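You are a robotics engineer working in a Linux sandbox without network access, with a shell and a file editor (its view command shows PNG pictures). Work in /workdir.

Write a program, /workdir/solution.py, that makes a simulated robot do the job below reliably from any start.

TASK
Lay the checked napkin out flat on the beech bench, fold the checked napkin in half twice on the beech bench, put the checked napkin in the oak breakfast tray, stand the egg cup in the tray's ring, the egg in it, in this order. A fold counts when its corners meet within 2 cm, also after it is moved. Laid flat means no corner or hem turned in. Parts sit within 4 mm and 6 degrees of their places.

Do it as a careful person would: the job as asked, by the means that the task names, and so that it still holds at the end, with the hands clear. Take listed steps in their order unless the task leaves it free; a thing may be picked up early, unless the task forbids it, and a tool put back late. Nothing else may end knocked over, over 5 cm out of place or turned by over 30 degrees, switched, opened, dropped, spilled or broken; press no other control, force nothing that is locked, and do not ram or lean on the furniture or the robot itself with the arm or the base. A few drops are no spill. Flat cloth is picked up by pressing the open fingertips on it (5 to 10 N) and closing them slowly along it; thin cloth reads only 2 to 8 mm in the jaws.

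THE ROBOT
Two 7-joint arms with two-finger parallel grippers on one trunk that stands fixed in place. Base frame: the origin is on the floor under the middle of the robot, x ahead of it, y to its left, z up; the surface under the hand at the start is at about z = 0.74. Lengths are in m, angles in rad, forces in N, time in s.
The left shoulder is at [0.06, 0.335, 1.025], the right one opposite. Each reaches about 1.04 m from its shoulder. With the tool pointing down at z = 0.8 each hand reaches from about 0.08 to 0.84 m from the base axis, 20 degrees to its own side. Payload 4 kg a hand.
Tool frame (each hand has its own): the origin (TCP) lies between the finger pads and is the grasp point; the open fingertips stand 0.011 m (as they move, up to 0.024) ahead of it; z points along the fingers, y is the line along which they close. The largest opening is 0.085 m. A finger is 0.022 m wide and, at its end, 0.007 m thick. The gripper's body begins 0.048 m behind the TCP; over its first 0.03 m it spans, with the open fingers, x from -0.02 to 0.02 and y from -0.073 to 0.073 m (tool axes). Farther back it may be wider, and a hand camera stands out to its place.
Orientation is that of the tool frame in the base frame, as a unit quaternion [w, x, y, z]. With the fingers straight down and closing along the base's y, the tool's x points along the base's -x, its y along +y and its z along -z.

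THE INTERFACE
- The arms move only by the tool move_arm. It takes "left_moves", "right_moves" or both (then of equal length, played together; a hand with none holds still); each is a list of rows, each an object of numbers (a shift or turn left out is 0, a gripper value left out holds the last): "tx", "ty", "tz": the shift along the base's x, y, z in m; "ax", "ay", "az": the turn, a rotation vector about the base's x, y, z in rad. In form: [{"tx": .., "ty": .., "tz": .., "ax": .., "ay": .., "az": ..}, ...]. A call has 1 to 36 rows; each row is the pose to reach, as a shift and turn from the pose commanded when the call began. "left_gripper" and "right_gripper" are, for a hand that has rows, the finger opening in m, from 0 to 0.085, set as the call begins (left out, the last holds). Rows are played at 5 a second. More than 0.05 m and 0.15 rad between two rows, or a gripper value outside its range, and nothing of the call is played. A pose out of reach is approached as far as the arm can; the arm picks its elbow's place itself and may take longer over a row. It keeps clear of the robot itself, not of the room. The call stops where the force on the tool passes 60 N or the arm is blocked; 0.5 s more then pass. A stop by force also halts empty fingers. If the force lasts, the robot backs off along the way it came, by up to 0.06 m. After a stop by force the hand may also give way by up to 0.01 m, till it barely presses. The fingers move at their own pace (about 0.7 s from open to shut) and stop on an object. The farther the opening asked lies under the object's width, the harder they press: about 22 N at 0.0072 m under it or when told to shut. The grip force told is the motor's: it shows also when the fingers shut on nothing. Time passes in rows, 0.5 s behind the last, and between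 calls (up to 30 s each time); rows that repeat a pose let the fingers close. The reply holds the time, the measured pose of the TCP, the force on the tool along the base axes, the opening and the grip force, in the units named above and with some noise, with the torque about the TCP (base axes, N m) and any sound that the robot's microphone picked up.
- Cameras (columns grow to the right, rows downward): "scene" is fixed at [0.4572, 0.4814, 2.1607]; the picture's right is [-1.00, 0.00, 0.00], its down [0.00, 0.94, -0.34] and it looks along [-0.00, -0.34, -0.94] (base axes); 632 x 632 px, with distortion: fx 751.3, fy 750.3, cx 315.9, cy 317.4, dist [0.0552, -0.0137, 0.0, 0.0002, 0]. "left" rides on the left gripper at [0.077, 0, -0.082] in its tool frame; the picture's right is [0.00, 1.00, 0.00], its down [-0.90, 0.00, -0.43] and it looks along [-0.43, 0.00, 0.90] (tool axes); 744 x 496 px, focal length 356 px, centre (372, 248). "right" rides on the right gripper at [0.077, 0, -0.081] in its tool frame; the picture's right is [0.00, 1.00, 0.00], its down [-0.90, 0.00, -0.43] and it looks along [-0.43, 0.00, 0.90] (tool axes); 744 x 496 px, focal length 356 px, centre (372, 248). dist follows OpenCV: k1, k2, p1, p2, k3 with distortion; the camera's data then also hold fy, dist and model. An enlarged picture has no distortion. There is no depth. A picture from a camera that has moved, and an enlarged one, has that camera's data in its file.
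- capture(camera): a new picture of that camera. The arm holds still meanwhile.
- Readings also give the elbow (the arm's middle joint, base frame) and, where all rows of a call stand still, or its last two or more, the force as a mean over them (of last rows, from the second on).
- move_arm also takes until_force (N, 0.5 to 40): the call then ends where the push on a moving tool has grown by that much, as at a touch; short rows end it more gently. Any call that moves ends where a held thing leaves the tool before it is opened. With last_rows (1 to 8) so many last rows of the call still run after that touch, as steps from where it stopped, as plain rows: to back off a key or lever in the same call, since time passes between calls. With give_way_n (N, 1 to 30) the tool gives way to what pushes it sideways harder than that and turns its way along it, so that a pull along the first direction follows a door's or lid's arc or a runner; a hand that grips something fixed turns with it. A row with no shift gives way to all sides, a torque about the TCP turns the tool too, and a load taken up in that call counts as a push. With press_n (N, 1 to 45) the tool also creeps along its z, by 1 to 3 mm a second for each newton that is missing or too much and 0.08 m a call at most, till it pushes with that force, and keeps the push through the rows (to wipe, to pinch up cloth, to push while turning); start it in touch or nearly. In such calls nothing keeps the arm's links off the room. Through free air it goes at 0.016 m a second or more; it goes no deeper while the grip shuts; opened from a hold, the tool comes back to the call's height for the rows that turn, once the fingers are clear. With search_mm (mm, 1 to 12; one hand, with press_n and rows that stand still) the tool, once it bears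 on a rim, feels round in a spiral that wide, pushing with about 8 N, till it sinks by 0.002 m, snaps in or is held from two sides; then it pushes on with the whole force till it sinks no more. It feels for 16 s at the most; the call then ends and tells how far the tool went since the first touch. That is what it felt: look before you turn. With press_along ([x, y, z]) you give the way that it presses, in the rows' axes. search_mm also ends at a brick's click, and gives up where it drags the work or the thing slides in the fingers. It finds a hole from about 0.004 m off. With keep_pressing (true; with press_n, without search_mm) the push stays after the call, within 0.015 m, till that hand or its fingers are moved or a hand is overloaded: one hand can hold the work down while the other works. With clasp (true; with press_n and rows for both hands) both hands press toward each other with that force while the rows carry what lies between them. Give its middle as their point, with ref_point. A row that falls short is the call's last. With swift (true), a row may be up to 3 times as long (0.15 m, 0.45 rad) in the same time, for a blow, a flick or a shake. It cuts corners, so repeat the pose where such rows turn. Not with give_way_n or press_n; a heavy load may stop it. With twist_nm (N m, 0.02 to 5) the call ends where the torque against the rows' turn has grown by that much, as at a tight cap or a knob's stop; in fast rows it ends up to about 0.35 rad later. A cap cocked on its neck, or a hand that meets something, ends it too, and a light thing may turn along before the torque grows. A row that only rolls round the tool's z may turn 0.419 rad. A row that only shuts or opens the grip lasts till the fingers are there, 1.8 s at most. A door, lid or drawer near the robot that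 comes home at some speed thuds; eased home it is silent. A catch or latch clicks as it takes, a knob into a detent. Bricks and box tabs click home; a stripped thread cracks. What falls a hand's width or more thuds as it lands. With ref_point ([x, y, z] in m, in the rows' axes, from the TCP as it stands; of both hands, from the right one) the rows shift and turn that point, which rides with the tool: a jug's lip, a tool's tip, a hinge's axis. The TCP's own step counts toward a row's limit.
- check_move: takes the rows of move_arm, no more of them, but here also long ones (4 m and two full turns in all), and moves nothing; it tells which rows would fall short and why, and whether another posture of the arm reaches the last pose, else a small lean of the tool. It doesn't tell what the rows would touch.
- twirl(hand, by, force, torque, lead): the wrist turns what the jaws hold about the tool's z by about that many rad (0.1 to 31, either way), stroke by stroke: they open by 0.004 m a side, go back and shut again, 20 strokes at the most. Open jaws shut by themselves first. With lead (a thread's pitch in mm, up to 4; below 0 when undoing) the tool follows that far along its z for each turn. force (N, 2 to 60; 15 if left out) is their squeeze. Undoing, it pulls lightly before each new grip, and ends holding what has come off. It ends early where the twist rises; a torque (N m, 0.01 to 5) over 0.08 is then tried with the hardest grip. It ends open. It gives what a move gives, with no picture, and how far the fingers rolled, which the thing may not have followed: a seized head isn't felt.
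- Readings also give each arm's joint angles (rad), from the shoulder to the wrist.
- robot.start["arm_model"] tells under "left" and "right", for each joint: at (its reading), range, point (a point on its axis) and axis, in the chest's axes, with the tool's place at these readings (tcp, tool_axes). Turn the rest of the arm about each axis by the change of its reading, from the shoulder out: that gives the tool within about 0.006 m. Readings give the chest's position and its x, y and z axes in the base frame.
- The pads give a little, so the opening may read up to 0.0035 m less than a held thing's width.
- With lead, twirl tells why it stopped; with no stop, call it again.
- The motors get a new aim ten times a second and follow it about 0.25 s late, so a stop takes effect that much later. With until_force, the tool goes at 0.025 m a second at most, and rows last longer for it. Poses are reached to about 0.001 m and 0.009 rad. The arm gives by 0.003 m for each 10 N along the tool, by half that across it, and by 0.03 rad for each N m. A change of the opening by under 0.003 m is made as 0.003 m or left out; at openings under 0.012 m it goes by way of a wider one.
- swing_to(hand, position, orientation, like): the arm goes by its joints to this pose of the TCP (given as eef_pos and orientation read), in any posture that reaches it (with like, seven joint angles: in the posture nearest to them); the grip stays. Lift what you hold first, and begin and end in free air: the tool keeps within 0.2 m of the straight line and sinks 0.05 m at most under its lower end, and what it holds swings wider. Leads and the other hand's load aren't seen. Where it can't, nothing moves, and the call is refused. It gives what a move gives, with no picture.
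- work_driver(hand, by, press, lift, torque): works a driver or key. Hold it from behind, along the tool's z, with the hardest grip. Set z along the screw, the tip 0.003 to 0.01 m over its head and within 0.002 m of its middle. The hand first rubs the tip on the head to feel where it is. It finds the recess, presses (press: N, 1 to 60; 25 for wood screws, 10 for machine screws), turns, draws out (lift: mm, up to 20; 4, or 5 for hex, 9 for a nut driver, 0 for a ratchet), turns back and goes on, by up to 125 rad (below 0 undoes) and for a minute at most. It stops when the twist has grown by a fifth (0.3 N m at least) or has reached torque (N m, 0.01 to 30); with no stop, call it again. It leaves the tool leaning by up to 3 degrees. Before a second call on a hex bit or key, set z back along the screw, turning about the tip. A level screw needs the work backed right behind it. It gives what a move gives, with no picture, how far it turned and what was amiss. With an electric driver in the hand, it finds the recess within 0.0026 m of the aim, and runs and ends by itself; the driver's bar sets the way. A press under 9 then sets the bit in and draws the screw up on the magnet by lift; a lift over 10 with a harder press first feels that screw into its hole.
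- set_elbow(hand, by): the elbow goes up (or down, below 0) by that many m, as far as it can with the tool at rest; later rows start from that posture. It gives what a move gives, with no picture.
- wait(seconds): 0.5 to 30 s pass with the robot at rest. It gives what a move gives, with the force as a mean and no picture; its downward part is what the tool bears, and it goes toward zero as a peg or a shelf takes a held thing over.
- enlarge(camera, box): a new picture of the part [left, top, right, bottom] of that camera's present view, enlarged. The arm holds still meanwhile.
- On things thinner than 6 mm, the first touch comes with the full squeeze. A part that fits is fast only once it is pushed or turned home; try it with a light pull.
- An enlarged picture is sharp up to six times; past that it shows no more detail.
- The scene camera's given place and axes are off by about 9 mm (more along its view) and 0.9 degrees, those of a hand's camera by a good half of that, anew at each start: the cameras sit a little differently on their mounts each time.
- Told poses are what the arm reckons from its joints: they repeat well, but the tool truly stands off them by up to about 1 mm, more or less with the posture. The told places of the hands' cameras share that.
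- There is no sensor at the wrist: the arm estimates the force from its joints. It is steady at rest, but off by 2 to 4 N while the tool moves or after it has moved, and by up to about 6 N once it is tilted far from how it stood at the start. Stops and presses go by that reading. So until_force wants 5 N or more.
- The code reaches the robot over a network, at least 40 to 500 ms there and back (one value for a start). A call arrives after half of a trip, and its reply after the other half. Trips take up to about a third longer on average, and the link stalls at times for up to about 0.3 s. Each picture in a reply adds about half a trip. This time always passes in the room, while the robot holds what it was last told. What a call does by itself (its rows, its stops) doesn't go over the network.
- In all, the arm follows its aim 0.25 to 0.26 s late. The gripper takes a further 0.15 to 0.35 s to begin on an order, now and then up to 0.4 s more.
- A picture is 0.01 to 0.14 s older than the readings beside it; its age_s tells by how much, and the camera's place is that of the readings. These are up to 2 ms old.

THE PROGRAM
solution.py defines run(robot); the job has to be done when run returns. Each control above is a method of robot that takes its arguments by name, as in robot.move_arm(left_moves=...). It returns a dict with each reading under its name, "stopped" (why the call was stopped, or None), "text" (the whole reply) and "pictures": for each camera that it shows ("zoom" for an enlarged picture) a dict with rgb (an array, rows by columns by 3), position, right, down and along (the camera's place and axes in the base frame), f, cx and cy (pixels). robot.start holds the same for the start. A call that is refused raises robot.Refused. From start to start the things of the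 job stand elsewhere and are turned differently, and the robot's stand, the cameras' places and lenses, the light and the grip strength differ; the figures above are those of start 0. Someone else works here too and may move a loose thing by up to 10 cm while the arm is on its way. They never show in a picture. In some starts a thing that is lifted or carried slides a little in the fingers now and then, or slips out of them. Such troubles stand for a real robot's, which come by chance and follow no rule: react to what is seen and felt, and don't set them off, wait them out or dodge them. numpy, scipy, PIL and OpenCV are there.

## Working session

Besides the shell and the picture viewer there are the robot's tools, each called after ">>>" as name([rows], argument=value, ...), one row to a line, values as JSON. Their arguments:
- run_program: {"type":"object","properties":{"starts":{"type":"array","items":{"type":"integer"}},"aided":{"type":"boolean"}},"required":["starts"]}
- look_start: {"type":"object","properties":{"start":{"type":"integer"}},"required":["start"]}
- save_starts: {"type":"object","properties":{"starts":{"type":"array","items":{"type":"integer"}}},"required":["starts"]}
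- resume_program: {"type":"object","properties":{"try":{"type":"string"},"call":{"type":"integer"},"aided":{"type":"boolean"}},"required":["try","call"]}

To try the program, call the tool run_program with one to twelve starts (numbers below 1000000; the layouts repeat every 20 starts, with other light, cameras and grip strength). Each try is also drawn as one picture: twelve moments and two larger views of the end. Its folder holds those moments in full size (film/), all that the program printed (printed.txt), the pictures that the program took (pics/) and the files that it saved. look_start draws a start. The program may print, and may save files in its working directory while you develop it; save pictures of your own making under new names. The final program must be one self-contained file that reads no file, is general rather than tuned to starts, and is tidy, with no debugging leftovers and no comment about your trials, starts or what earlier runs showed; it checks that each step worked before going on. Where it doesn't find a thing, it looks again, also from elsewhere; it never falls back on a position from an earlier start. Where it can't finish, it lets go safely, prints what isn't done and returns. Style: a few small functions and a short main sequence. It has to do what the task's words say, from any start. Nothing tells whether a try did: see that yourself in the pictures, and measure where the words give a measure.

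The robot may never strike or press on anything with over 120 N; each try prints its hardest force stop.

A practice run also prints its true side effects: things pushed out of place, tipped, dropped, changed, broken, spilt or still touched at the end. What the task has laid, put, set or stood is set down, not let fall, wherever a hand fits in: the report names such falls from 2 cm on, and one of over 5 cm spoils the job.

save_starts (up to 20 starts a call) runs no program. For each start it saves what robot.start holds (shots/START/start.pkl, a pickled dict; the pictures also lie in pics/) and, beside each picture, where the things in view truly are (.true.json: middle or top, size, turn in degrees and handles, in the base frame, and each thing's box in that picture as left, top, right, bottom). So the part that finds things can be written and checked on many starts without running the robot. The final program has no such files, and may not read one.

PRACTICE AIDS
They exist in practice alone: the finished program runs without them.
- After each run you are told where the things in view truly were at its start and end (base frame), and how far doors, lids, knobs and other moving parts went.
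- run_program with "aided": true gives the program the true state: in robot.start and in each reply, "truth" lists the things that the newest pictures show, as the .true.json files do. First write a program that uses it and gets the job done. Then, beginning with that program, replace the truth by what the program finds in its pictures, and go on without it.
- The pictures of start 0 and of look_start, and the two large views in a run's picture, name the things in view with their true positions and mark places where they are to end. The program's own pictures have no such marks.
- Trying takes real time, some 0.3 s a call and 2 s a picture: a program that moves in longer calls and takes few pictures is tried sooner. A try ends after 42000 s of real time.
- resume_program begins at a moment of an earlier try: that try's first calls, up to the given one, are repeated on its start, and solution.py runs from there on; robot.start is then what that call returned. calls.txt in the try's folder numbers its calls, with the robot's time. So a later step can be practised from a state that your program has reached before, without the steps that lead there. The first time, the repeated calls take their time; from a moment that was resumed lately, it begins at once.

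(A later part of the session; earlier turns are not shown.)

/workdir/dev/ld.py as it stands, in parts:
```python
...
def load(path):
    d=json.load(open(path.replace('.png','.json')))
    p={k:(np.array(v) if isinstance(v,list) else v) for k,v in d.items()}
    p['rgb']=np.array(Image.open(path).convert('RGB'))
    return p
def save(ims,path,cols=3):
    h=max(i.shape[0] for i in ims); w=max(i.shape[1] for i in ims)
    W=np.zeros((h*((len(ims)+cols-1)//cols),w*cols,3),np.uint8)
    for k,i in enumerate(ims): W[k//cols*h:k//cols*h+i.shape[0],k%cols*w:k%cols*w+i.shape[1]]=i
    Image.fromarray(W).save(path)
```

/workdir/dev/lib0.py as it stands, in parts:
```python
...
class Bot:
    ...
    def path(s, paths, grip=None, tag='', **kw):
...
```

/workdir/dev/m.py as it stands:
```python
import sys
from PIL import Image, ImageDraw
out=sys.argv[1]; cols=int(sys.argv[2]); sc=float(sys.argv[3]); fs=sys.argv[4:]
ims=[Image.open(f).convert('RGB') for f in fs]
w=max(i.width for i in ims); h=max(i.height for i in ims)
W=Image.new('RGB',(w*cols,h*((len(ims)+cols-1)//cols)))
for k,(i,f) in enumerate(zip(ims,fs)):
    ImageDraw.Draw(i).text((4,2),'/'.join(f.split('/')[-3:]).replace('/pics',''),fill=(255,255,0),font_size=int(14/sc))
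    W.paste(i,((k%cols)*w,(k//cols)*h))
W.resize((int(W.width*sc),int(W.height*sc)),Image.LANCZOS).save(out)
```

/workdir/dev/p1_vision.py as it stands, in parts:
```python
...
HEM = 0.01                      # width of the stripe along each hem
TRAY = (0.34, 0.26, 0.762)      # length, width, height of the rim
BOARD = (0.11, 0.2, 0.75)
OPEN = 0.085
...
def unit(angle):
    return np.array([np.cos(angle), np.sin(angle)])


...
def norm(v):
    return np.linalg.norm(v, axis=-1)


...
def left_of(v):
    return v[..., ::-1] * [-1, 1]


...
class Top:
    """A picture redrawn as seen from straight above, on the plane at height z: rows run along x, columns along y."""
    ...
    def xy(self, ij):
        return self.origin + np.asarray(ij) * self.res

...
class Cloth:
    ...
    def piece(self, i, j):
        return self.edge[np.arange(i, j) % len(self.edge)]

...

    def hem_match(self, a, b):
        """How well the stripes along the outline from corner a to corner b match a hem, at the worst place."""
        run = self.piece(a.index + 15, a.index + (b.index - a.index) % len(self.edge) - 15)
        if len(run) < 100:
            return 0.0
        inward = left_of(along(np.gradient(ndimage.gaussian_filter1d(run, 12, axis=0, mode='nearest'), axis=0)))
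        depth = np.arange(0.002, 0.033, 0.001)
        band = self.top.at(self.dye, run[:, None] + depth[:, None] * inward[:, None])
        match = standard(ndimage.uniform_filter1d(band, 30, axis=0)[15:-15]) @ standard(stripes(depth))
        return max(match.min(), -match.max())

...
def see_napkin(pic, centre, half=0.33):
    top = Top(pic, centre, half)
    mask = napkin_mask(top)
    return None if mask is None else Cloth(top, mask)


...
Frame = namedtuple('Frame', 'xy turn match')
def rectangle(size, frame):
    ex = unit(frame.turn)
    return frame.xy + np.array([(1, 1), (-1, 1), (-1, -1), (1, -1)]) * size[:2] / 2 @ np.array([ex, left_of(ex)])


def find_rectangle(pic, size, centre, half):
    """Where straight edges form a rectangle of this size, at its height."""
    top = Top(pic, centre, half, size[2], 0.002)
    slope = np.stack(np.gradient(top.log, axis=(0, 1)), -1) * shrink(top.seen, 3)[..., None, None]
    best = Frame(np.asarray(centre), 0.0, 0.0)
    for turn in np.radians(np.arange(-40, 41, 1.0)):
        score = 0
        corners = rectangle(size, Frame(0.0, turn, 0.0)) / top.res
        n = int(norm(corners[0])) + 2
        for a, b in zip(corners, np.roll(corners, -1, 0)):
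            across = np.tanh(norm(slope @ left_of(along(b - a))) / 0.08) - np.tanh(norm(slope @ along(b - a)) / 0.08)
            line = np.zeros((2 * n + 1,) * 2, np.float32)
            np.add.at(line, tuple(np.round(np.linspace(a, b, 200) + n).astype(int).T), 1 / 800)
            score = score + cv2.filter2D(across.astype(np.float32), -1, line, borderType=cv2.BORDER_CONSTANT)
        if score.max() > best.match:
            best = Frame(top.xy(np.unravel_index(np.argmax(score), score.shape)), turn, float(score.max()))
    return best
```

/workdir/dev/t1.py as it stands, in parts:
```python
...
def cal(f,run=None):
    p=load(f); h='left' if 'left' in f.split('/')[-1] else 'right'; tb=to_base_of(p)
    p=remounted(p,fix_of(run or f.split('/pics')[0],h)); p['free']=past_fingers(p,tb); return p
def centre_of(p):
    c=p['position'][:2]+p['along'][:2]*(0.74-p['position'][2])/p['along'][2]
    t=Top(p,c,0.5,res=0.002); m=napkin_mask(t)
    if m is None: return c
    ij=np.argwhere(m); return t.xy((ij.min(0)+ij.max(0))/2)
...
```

View /tmp/a.png

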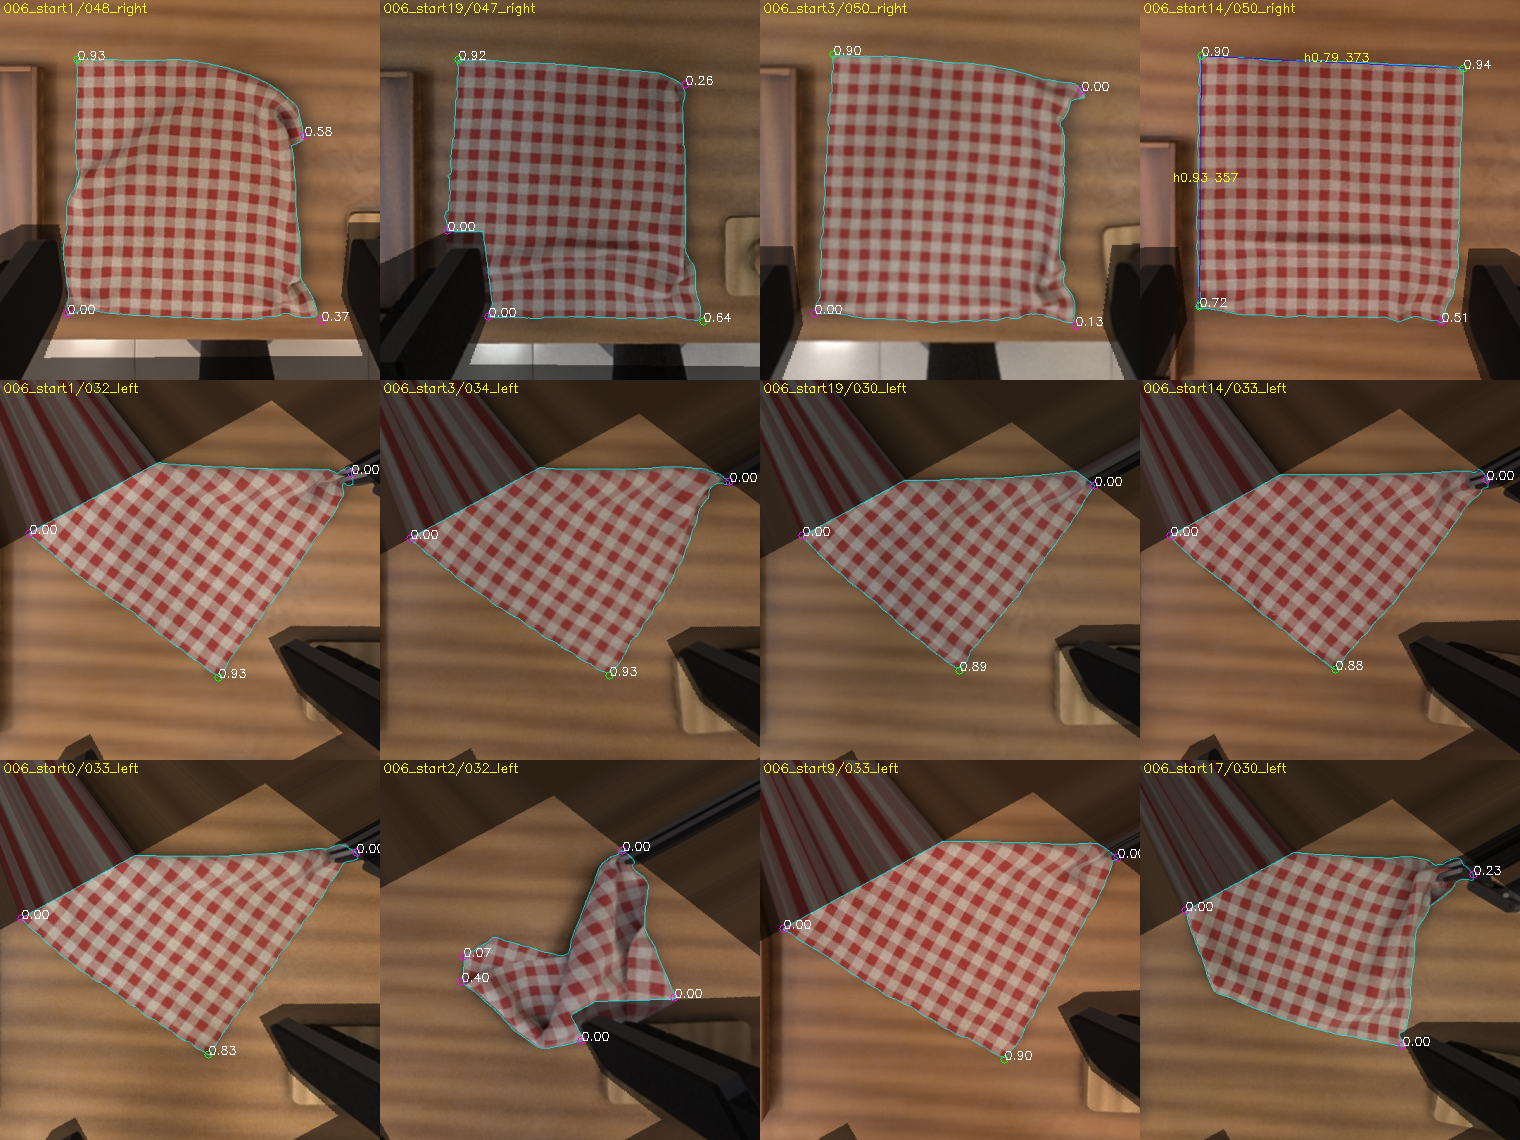

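```bash
cd /workdir; for s in 0 1 2 3 9 14 17 19; do echo == $s; grep -E "kite|triangle|flat" runs/006_start$s/printed.txt | head -3; python3 - <<E
import json
d=json.load(open('shots/$s/pics/000_scene.true.json'))
print([t['top'] for t in d['things'] if t['name']=='beech bench'])
E
done; python3 dev/t1.py 5 0.17 shots/{0..19}/pics/000_right.png
```

```text
== 0
kite [[605, -159, 741], [540, 35, 748], [588, -183, 776], [626, -441, 821]] 0.39 0.821
triangle [[422, -123, 755], [640, 171, 743], [492, -46, 741], [705, -324, 770]] 0.58 0.773
flat [[339, 167, 753], [693, 161, 744], [676, -186, 741], [310, -185, 746]] 0.95 0.756
[[0.685, 0.14, 0.74]]
== 1
kite [[572, -124, 744], [483, 18, 741], [599, -156, 741], [616, -426, 804]] 0.46 0.815
triangle [[419, -20, 751], [644, 274, 741], [523, 76, 741], [691, -218, 754]] 0.6 0.77
flat [[332, 259, 753], [685, 245, 742], [576, -47, 741], [325, -96, 746]] 0.81 0.773
[[0.685, 0.24, 0.74]]
== 2
kite [[458, -179, 741], [415, -9, 741], [539, -189, 741], [525, -433, 819]] 0.37 0.819
triangle [[389, -226, 748], [460, -47, 741], [418, -208, 745], [602, -261, 771]] 0.27 0.787
flat [[432, 121, 743], [684, 203, 762], [615, -54, 741], [329, -85, 741]] 0.77 0.768
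[[0.585, 0.19, 0.74]]
== 3
kite [[588, -135, 747], [529, 46, 741], [589, -159, 762], [619, -433, 809]] 0.48 0.817
triangle [[422, -94, 744], [633, 214, 741], [516, 17, 741], [699, -276, 757]] 0.6 0.773
flat [[330, 217, 744], [694, 198, 742], [634, -162, 741], [318, -142, 746]] 0.88 0.774
[[0.685, 0.19, 0.74]]
== 9
kite [[602, -192, 741], [391, -84, 742], [563, -189, 741], [576, -499, 805]] 0.39 0.81
triangle [[359, -196, 743], [545, 123, 742], [496, -51, 741], [663, -371, 755]] 0.66 0.767
flat [[326, 105, 741], [694, 102, 743], [606, -214, 741], [320, -243, 741]] 0.87 0.764
[[0.635, 0.09, 0.74]]
== 14
kite [[525, -128, 742], [425, 44, 748], [468, -181, 741], [529, -432, 821]] 0.47 0.821
triangle [[334, -56, 751], [567, 219, 743], [392, -4, 741], [604, -275, 770]] 0.55 0.772
flat [[338, 213, 742], [694, 214, 744], [678, -161, 741], [315, -133, 745]] 0.96 0.754
[[0.585, 0.19, 0.74]]
== 17
kite [[642, -129, 741], [522, -37, 741], [615, -240, 740], [624, -430, 816]] 0.35 0.825
triangle [[572, 78, 741], [623, 100, 741], [454, -162, 745], [699, -238, 766]] 0.55 0.775
flat [[565, -134, 741], [643, 58, 751], [494, -48, 741], [331, -93, 753]] 0.38 0.787
[[0.685, 0.19, 0.74]]
== 19
kite [[619, -142, 741], [583, 45, 747], [561, -128, 742], [626, -438, 814]] 0.31 0.817
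triangle [[433, 50, 743], [684, 320, 741], [469, 90, 741], [701, -168, 761]] 0.51 0.773
flat [[332, 309, 741], [693, 289, 741], [606, -32, 742], [324, -55, 746]] 0.86 0.768
[[0.685, 0.29, 0.74]]
```

View /tmp/a.png

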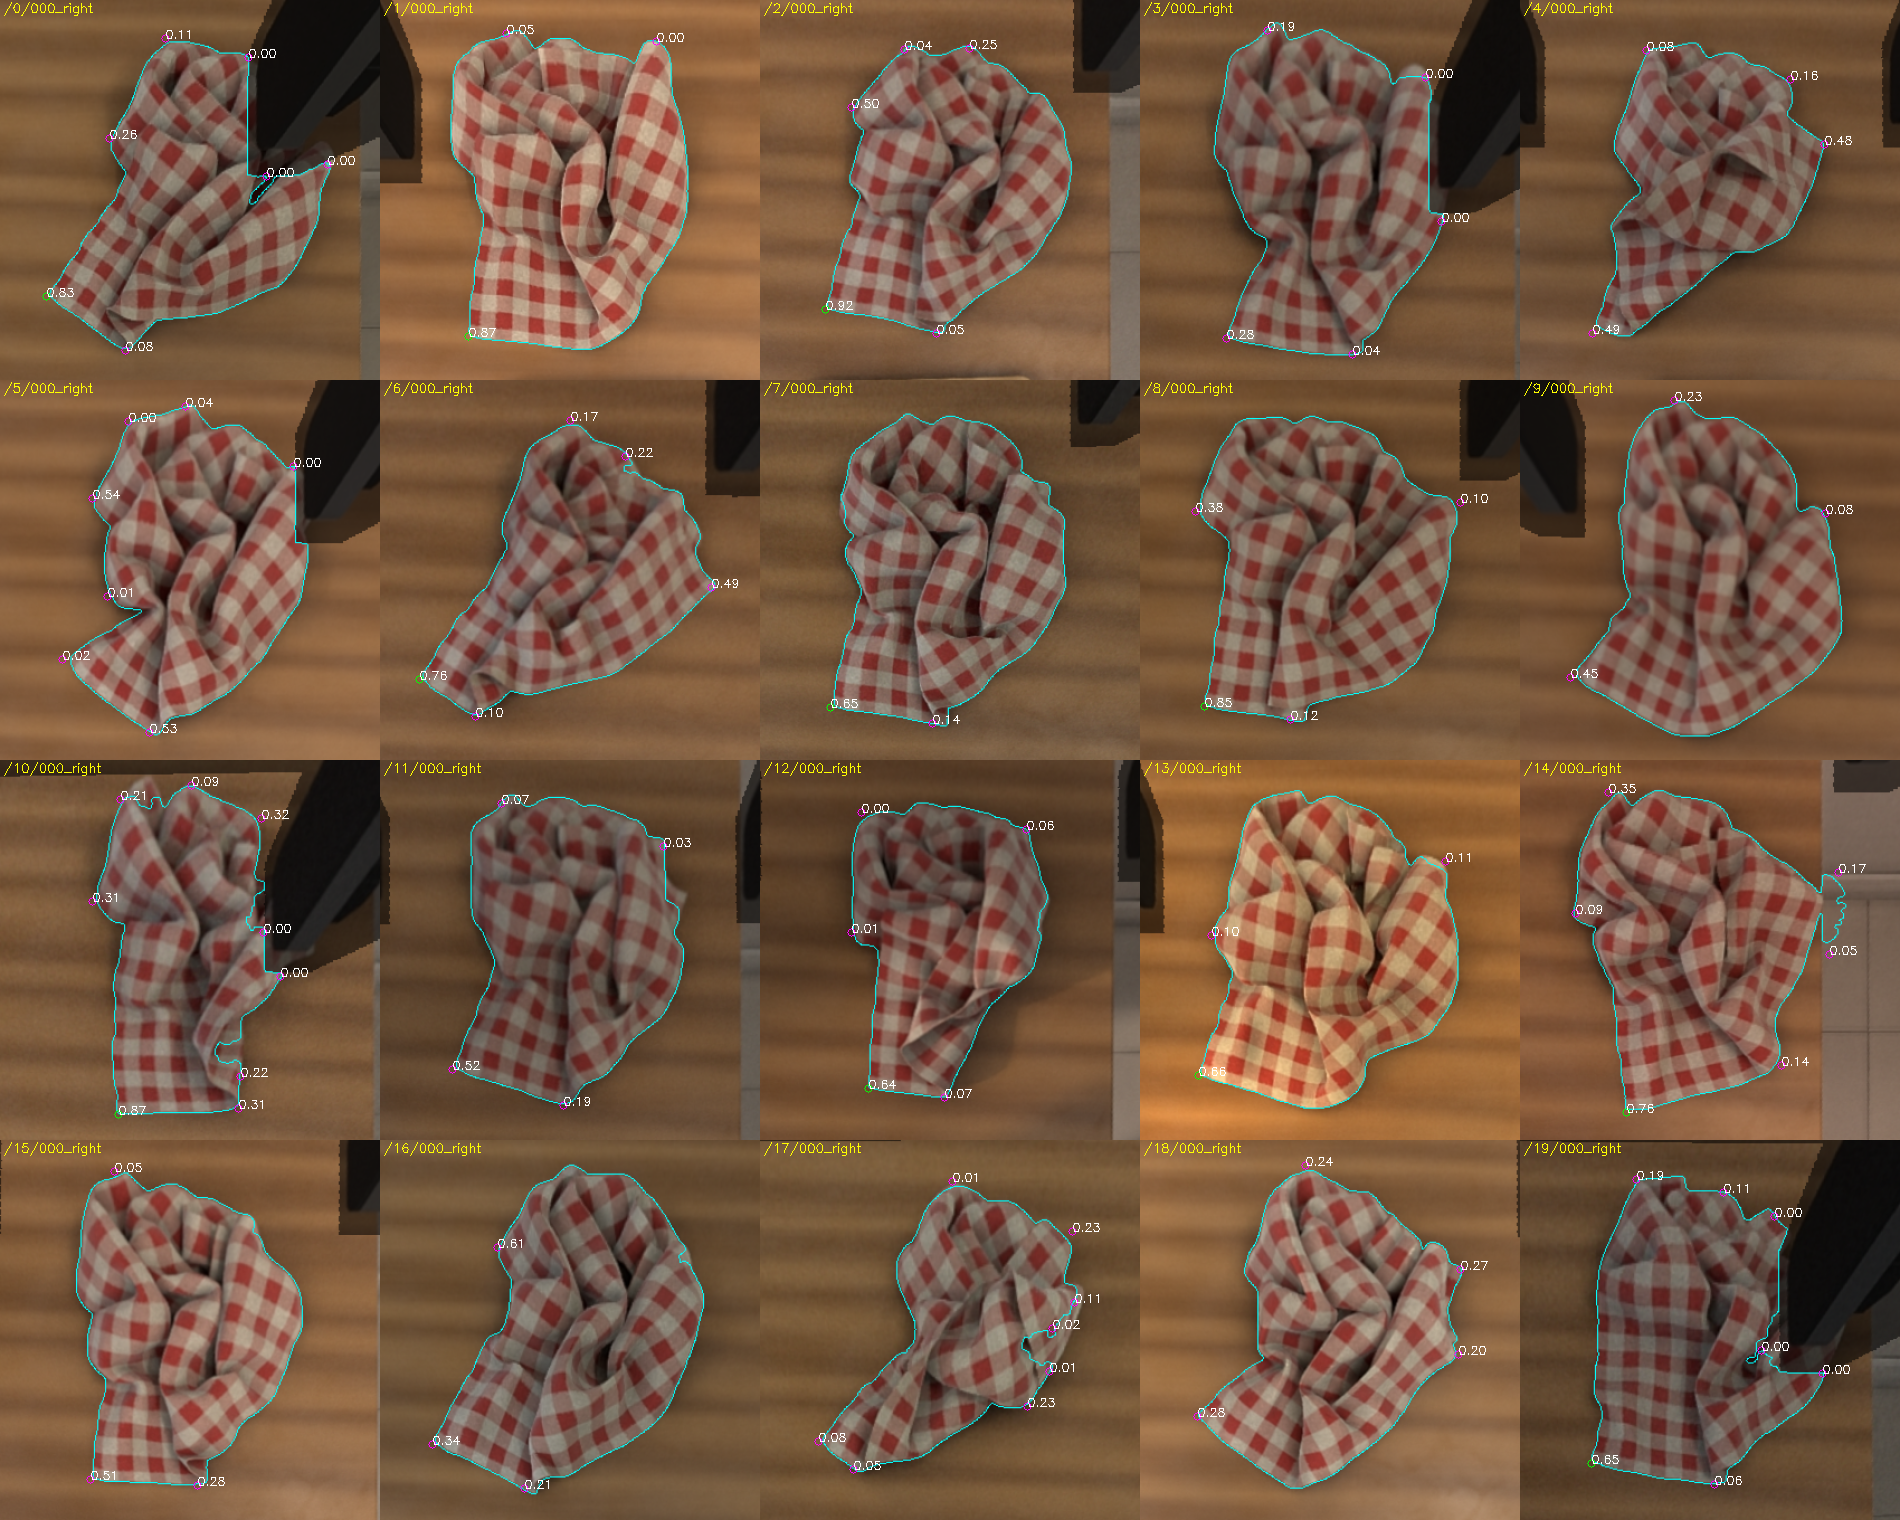

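```bash
cd /workdir; python3 - <<'E'
s=open('dev/p1_vision.py').read()
s=s.replace('''    def hem_match(self, a, b):''','''    def promise(self, tip):
        """How likely a tip is a free corner: true to the pattern, crisp and far out."""
        offsets = [(self.piece(tip.index + i, tip.index + i + 35) - tip.xy) @ left_of(side) for i, side in ((-35, tip.back), (0, tip.ahead))]
        return tip.match - 250 * np.sqrt(np.mean(np.square(offsets))) + 8 * norm(tip.xy - self.edge.mean(0))

    def hem_match(self, a, b):''')
open('dev/p1_vision.py','w').write(s)
E
cat > /tmp/t.py <<'E'
import sys; sys.path.insert(0,'/workdir/dev')
from t1 import *
import time
for s in range(20):
    f=f'shots/{s}/pics/000_right.png'
    T={t['name']:t for t in json.load(open(f'shots/{s}/pics/000_scene.true.json'))['things']}
    p=cal(f); c=see_napkin(p,centre_of(p),0.2); A=np.array(T['checked napkin']['own_corners'][3][:2])
    r=sorted(c.tips,key=lambda t:-c.promise(t))
    print(s,[(round(c.promise(t),2),(1000*(t.xy-A)).round().astype(int).tolist()) for t in r[:2]])
E
python3 /tmp/t.py; python3 dev/m.py /tmp/b.png 4 0.6 shots/{0,1,2,3,4,5,9,13}/pics/000_{left,right}.png
```

```text
0 [(np.float64(1.92), [-2, 1]), (np.float64(1.11), [-52, -68])]
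1 [(np.float64(2.03), [-1, -1]), (np.float64(0.5), [270, -35])]
2 [(np.float64(1.94), [-4, 1]), (np.float64(1.01), [177, -22])]
3 [(np.float64(1.39), [-3, 2]), (np.float64(0.9), [-18, -111])]
4 [(np.float64(1.38), [163, -203]), (np.float64(1.26), [-6, 5])]
5 [(np.float64(1.25), [-65, -71]), (np.float64(1.04), [144, -20])]
6 [(np.float64(1.84), [-5, 2]), (np.float64(1.18), [76, -260])]
7 [(np.float64(1.73), [-1, 4]), (np.float64(0.59), [-15, -86])]
8 [(np.float64(1.93), [-5, 1]), (np.float64(1.09), [169, 8])]
9 [(np.float64(1.41), [-7, 5]), (np.float64(1.07), [240, -88])]
10 [(np.float64(1.94), [-4, -3]), (np.float64(1.34), [1, -110])]
11 [(np.float64(1.52), [-2, 2]), (np.float64(1.12), [-35, -98])]
12 [(np.float64(1.66), [2, -2]), (np.float64(1.11), [-7, -70])]
13 [(np.float64(1.79), [0, 0]), (np.float64(0.67), [125, -12])]
14 [(np.float64(1.88), [-3, -1]), (np.float64(1.04), [284, 16])]
15 [(np.float64(1.55), [-3, 1]), (np.float64(0.9), [-7, -95])]
16 [(np.float64(1.42), [-2, 2]), (np.float64(1.21), [174, -56])]
17 [(np.float64(1.13), [-4, 3]), (np.float64(1.05), [-29, -29])]
18 [(np.float64(1.3), [0, 0]), (np.float64(1.12), [224, -97])]
19 [(np.float64(1.67), [-1, 2]), (np.float64(1.27), [253, -38])]
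```

View /tmp/b.png

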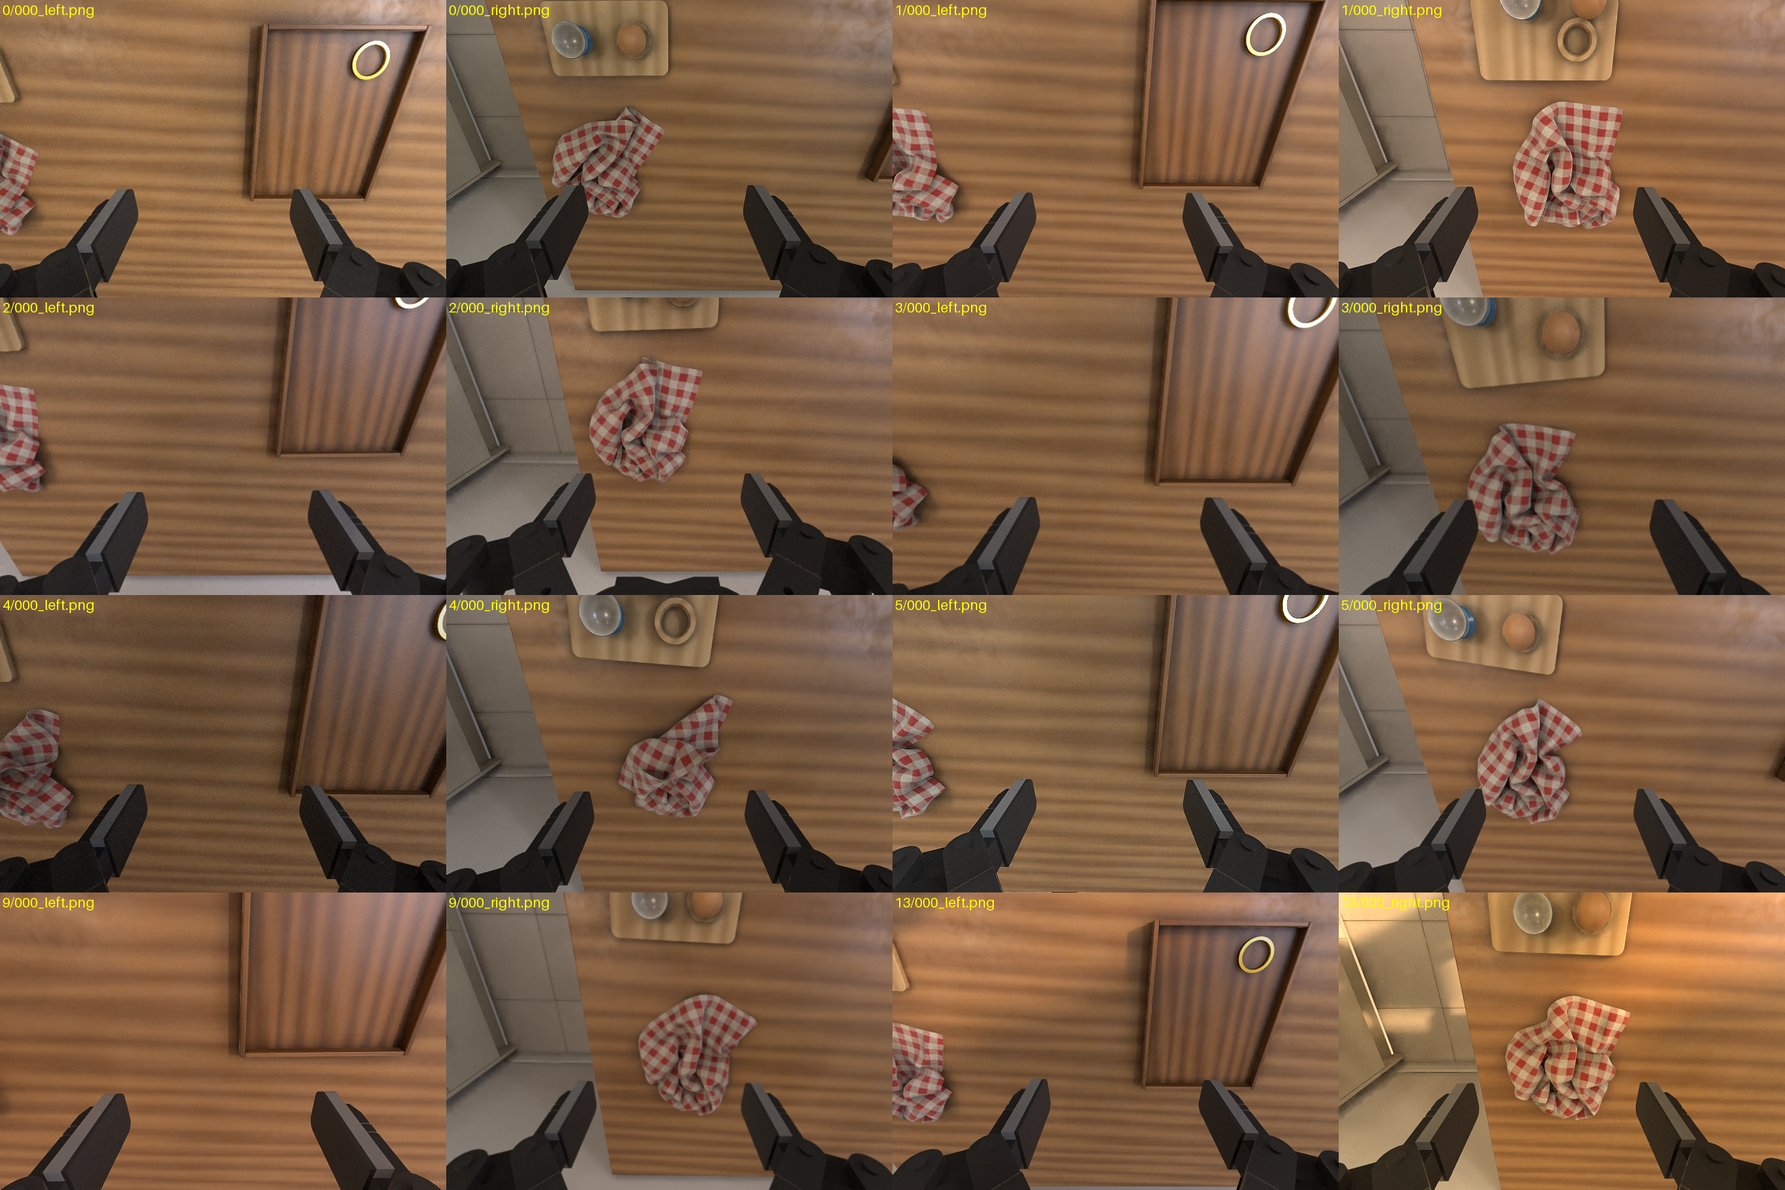

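```bash
cd /workdir; cat > /tmp/t.py <<'E'
import sys; sys.path.insert(0,'/workdir/dev')
from t1 import *
import time
fs=[(s,f'shots/{s}/pics/000_left.png',f'shots/{s}/pics/000_right.png') for s in range(20)]+[(s,f,f) for s,f in [(1,'runs/006_start1/pics/048_right.png'),(19,'runs/006_start19/pics/047_right.png'),(3,'runs/006_start3/pics/050_right.png'),(14,'runs/006_start14/pics/050_right.png')]]
for s,fl,fr in fs:
    T={t['name']:t for t in json.load(open(f'shots/{s}/pics/000_scene.true.json'))['things']}
    t0=time.time()
    a=find_rectangle(cal(fl),np.array(TRAY),(0.48,0.38),0.36); b=find_rectangle(cal(fr),np.array(BOARD),(0.38,-0.3),0.3)
    print(s,'tray',(1000*(a.xy-T['oak breakfast tray']['centre'][:2])).round(),round(np.degrees(a.turn)),T['oak breakfast tray']['yaw'],round(a.match,2),'board',(1000*(b.xy-T['egg board']['centre'][:2])).round() if 'egg board' in T else None,round(np.degrees(b.turn)),T.get('egg board',{}).get('yaw'),round(b.match,2),round(time.time()-t0,1))
E
python3 /tmp/t.py
```

```text
0 tray [ 7. -8.] 0 -90.0 0.53 board [1. 0.] 1 0.0 0.49 22.9
1 tray [19. -8.] 0 -90.0 0.47 board [3. 0.] 0 0.0 0.46 22.7
2 tray [ -7. -22.] 0 -90.0 0.41 board [ 217. -266.] 0 2.0 0.33 22.2
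3 tray [ -7. -10.] 0 -90.0 0.42 board [1. 2.] 5 5.0 0.44 23.7
4 tray [-5.  2.] 0 -90.0 0.27 board [3. 3.] -5 -5.0 0.39 21.4
5 tray [ -7. -10.] 0 -90.0 0.37 board [2. 1.] -9 -8.0 0.44 23.1
6 tray [-3. -6.] 0 -90.0 0.41 board [-1.  0.] 0 0.0 0.36 22.4
7 tray [-7. -8.] 0 -90.0 0.44 board [ 260. -168.] -1 8.0 0.28 21.7
8 tray [ -7. -24.] 0 -90.0 0.37 board [ 251. -188.] -1 -2.0 0.35 23.1
9 tray [-5. -8.] 0 -90.0 0.36 board [3. 2.] -3 -2.0 0.38 22.5
10 tray [-11. -10.] 0 -90.0 0.37 board [-1.  1.] 7 7.0 0.46 23.3
11 tray [-13.   0.] -1 -90.0 0.28 board [ 3. -1.] 5 4.0 0.36 23.4
12 tray [-11.  -8.] 0 -90.0 0.44 board [125. -86.] 0 6.0 0.3 22.8
13 tray [  7. -10.] 0 -90.0 0.57 board [3. 0.] -3 -2.0 0.4 22.0
14 tray [-5. -8.] 0 -90.0 0.34 board [  83. -286.] 0 -8.0 0.33 22.8
15 tray [1. 0.] 0 -90.0 0.31 board [115. -85.] -1 2.0 0.39 23.5
16 tray [ -9. -10.] 0 -90.0 0.46 board [0. 2.] 8 9.0 0.39 21.4
17 tray [-9. -6.] 0 -90.0 0.46 board [5. 1.] -11 -11.0 0.4 23.6
18 tray [-11.  -2.] -1 -90.0 0.32 board [123. -85.] 0 7.0 0.27 23.3
19 tray [-9. -6.] 0 -90.0 0.36 board [3. 1.] 1 1.0 0.58 23.0
1 tray [  7. -28.] 0 -90.0 0.49 board [119. -80.] 0 0.0 0.37 23.1
19 tray [  5. -34.] 0 -90.0 0.43 board [ 1. -1.] 1 1.0 0.44 22.6
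3 tray [  5. -26.] 0 -90.0 0.54 board [3. 2.] 5 5.0 0.38 22.9
14 tray [  1. -26.] 0 -90.0 0.49 board [291. -80.] -1 -8.0 0.33 21.4
```

```bash
cd /workdir; cat > /tmp/t.py <<'E'
import sys; sys.path.insert(0,'/workdir/dev')
from t1 import *
ims=[]
for s,f in [(s,f'shots/{s}/pics/000_left.png') for s in (0,1,13,16,12,17)]+[(1,'runs/006_start1/pics/048_right.png'),(14,'runs/006_start14/pics/050_right.png')]:
    T={t['name']:t for t in json.load(open(f'shots/{s}/pics/000_scene.true.json'))['things']}
    c=T['oak breakfast tray']['centre']
    t=Top(cal(f),c,0.21,0.762); im=np.ascontiguousarray(t.rgb)
    for p in rectangle(np.array(TRAY),Frame(np.array(c[:2]),0,0)): cv2.circle(im,tuple(((p-t.origin)/t.res)[::-1].round().astype(int).tolist()),2,(0,255,0),-1)
    ims.append(np.ascontiguousarray(im[::-1,::-1]))
save(ims,'/tmp/a.png',4)
E
python3 /tmp/t.py
```

```text
(no output)
```

View /tmp/a.png

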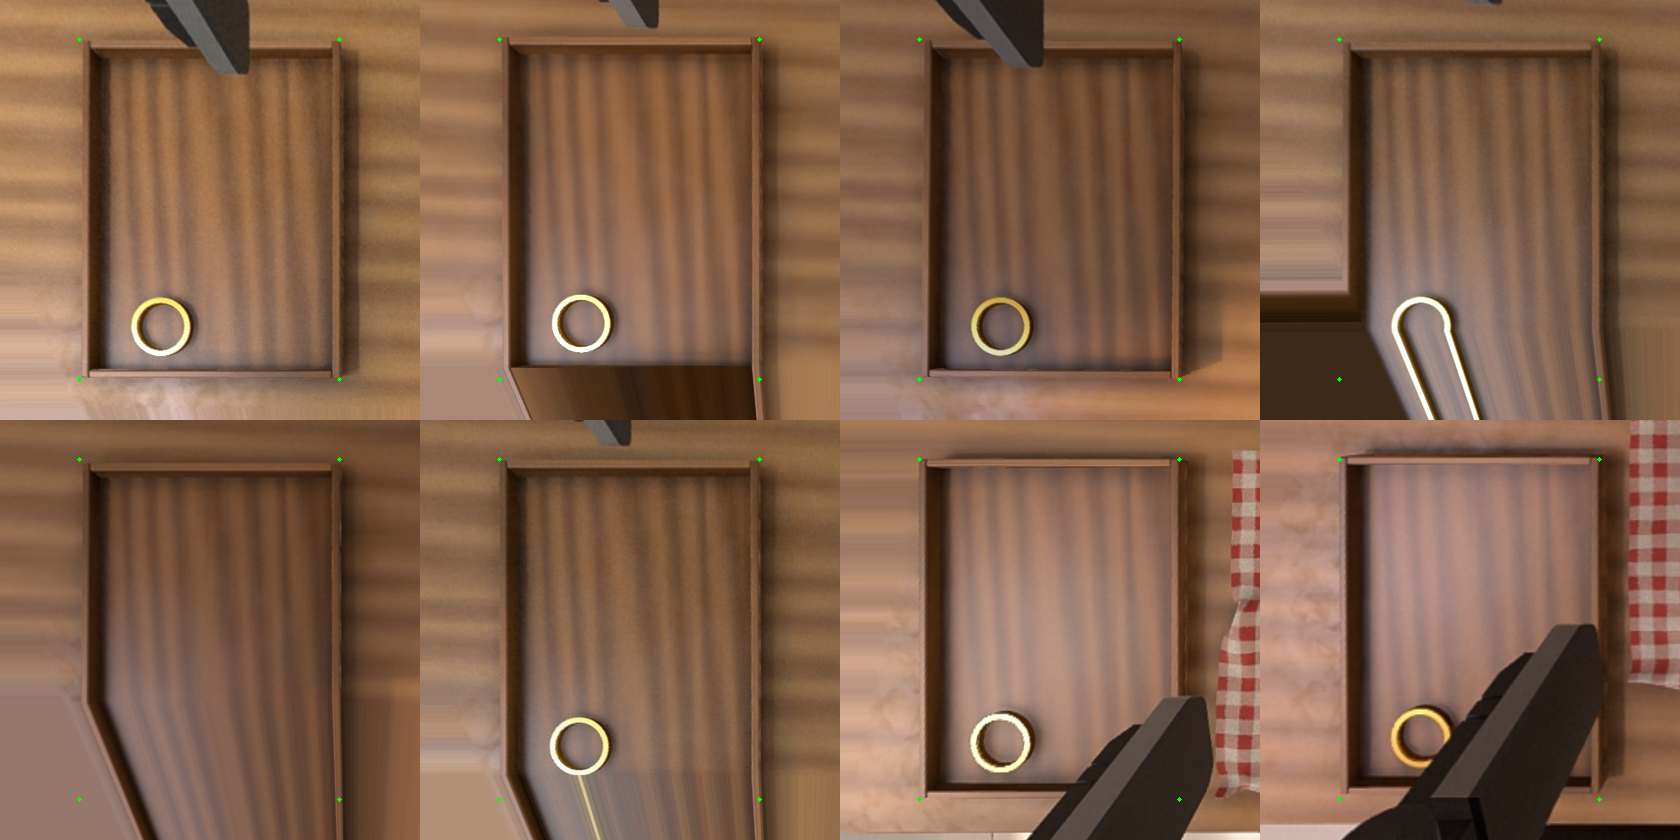

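```bash
cd /workdir; python3 - <<'E'
s=open('dev/p1_vision.py').read()
i=s.index('def find_rectangle')
s=s[:i]+'''def find_rectangle(pic, size, centre, half, step):
    """Where the light steps up (or down, below 0) going out over all four sides of a rectangle of this size."""
    best = Frame(np.asarray(centre, float), 0.0, 0.0)
    for res, turns in ((0.003, np.arange(-0.7, 0.71, 0.035)), (0.001, np.arange(-0.035, 0.036, 0.007))):
        top = Top(pic, best.xy, half, size[2], res)
        light = np.where(top.seen, top.light, np.nan)
        a, b, n = round(size[0] / 2 / res), round(size[1] / 2 / res), len(light)
        found = []
        for turn in best.turn + turns:
            warp = cv2.getRotationMatrix2D((n / 2, n / 2), -np.degrees(turn), 1)
            gx, gy = np.tanh(np.nan_to_num(np.gradient(cv2.warpAffine(light, warp, (n, n), borderValue=np.nan))) / step)
            gx, gy = ndimage.uniform_filter1d(gx, 2 * b, 1), ndimage.uniform_filter1d(gy, 2 * a, 0)
            score = (gx[2 * a:, b:-b] - gx[:-2 * a, b:-b] + gy[a:-a, 2 * b:] - gy[a:-a, :-2 * b]) / 4
            i, j = (np.unravel_index(np.argmax(score), score.shape) + np.array([a, b]) - n / 2) * res
            found.append(Frame(top.xy(n / 2) + i * unit(turn) + j * left_of(unit(turn)), turn, float(score.max())))
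        best, half = max(found, key=lambda f: f.match), max(size[:2]) / 2 + 0.02
    return best
'''
s=s.replace("TRAY = (0.34, 0.26, 0.762)      # length, width, height of the rim\nBOARD = (0.11, 0.2, 0.75)","TRAY = np.array([0.32, 0.244, 0.762])      # length and width inside the rim, and the rim's height\nBOARD = np.array([0.11, 0.2, 0.75])")
open('dev/p1_vision.py','w').write(s)
E
cat > /tmp/t.py <<'E'
import sys; sys.path.insert(0,'/workdir/dev')
from t1 import *
import time
fs=[(s,f'shots/{s}/pics/000_left.png',f'shots/{s}/pics/000_right.png') for s in range(20)]+[(s,f,f) for s,f in [(1,'runs/006_start1/pics/048_right.png'),(19,'runs/006_start19/pics/047_right.png'),(3,'runs/006_start3/pics/050_right.png'),(14,'runs/006_start14/pics/050_right.png')]]
for s,fl,fr in fs:
    T={t['name']:t for t in json.load(open(f'shots/{s}/pics/000_scene.true.json'))['things']}
    pl,pr=cal(fl),cal(fr); t0=time.time()
    a=find_rectangle(pl,np.array(TRAY),(0.48,0.38),0.42,0.07); b=find_rectangle(pr,np.array(BOARD),(0.38,-0.3),0.33,-0.05)
    print(s,'tray',(1000*(a.xy-T['oak breakfast tray']['centre'][:2])).round(),round(np.degrees(a.turn)),T['oak breakfast tray']['yaw'],round(a.match,2),'board',(1000*(b.xy-T['egg board']['centre'][:2])).round() if 'egg board' in T else None,round(np.degrees(b.turn)),T.get('egg board',{}).get('yaw'),round(b.match,2),round(time.time()-t0,1))
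E
python3 /tmp/t.py
```

```text
0 tray [-1. -1.] 0 -90.0 0.8 board [1. 1.] 0 0.0 0.83 0.1
1 tray [ 2. -1.] 0 -90.0 0.62 board [1. 0.] 0 0.0 0.65 0.1
2 tray [ 1. -0.] 0 -90.0 0.59 board [195. 121.] -5 2.0 0.34 0.1
3 tray [ 1. -1.] 0 -90.0 0.58 board [-0.  2.] 5 5.0 0.61 0.1
4 tray [  46. -251.] 0 -90.0 0.28 board [1. 2.] -4 -5.0 0.55 0.1
5 tray [ 0. -1.] 0 -90.0 0.57 board [-0.  1.] -8 -8.0 0.6 0.1
6 tray [ 5. -0.] 0 -90.0 0.6 board [-3. -0.] 0 0.0 0.5 0.2
7 tray [ 2. -1.] 0 -90.0 0.6 board [337.  15.] -28 8.0 0.3 0.1
8 tray [ 1. -2.] 0 -90.0 0.55 board [227. 145.] -1 -2.0 0.35 0.1
9 tray [ 3. -1.] 0 -90.0 0.51 board [-4.  0.] -2 -2.0 0.49 0.1
10 tray [-2. -1.] 0 -90.0 0.56 board [-3.  0.] 7 7.0 0.61 0.1
11 tray [-2.  0.] 0 -90.0 0.42 board [-0. -1.] 4 4.0 0.5 0.1
12 tray [-1.  0.] 0 -90.0 0.6 board [205.  99.] -5 6.0 0.37 0.1
13 tray [-1. -1.] 0 -90.0 0.84 board [ 1. -1.] -2 -2.0 0.55 0.1
14 tray [4. 0.] 0 -90.0 0.47 board [ 230. -253.] 0 -8.0 0.46 0.2
15 tray [ 3. -2.] 0 -90.0 0.41 board [203. 112.] -7 2.0 0.33 0.1
16 tray [-1. -1.] 0 -90.0 0.62 board [0. 1.] 8 9.0 0.59 0.1
17 tray [1. 1.] 0 -90.0 0.72 board [-1.  1.] -11 -11.0 0.63 0.1
18 tray [ 1. -2.] 0 -90.0 0.46 board [218. 137.] 0 7.0 0.29 0.1
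19 tray [-0.  0.] 0 -90.0 0.53 board [1. 1.] 1 1.0 0.79 0.1
1 tray [ -44. -249.] -1 -90.0 0.46 board [ 66. 157.] -4 0.0 0.32 0.1
19 tray [ -51. -346.] -5 -90.0 0.41 board [ 0. -3.] 1 1.0 0.62 0.1
3 tray [  11. -252.] -4 -90.0 0.49 board [-2.  0.] 6 5.0 0.57 0.1
14 tray [ 118. -301.] 0 -90.0 0.39 board [220. 162.] -3 -8.0 0.42 0.1
```

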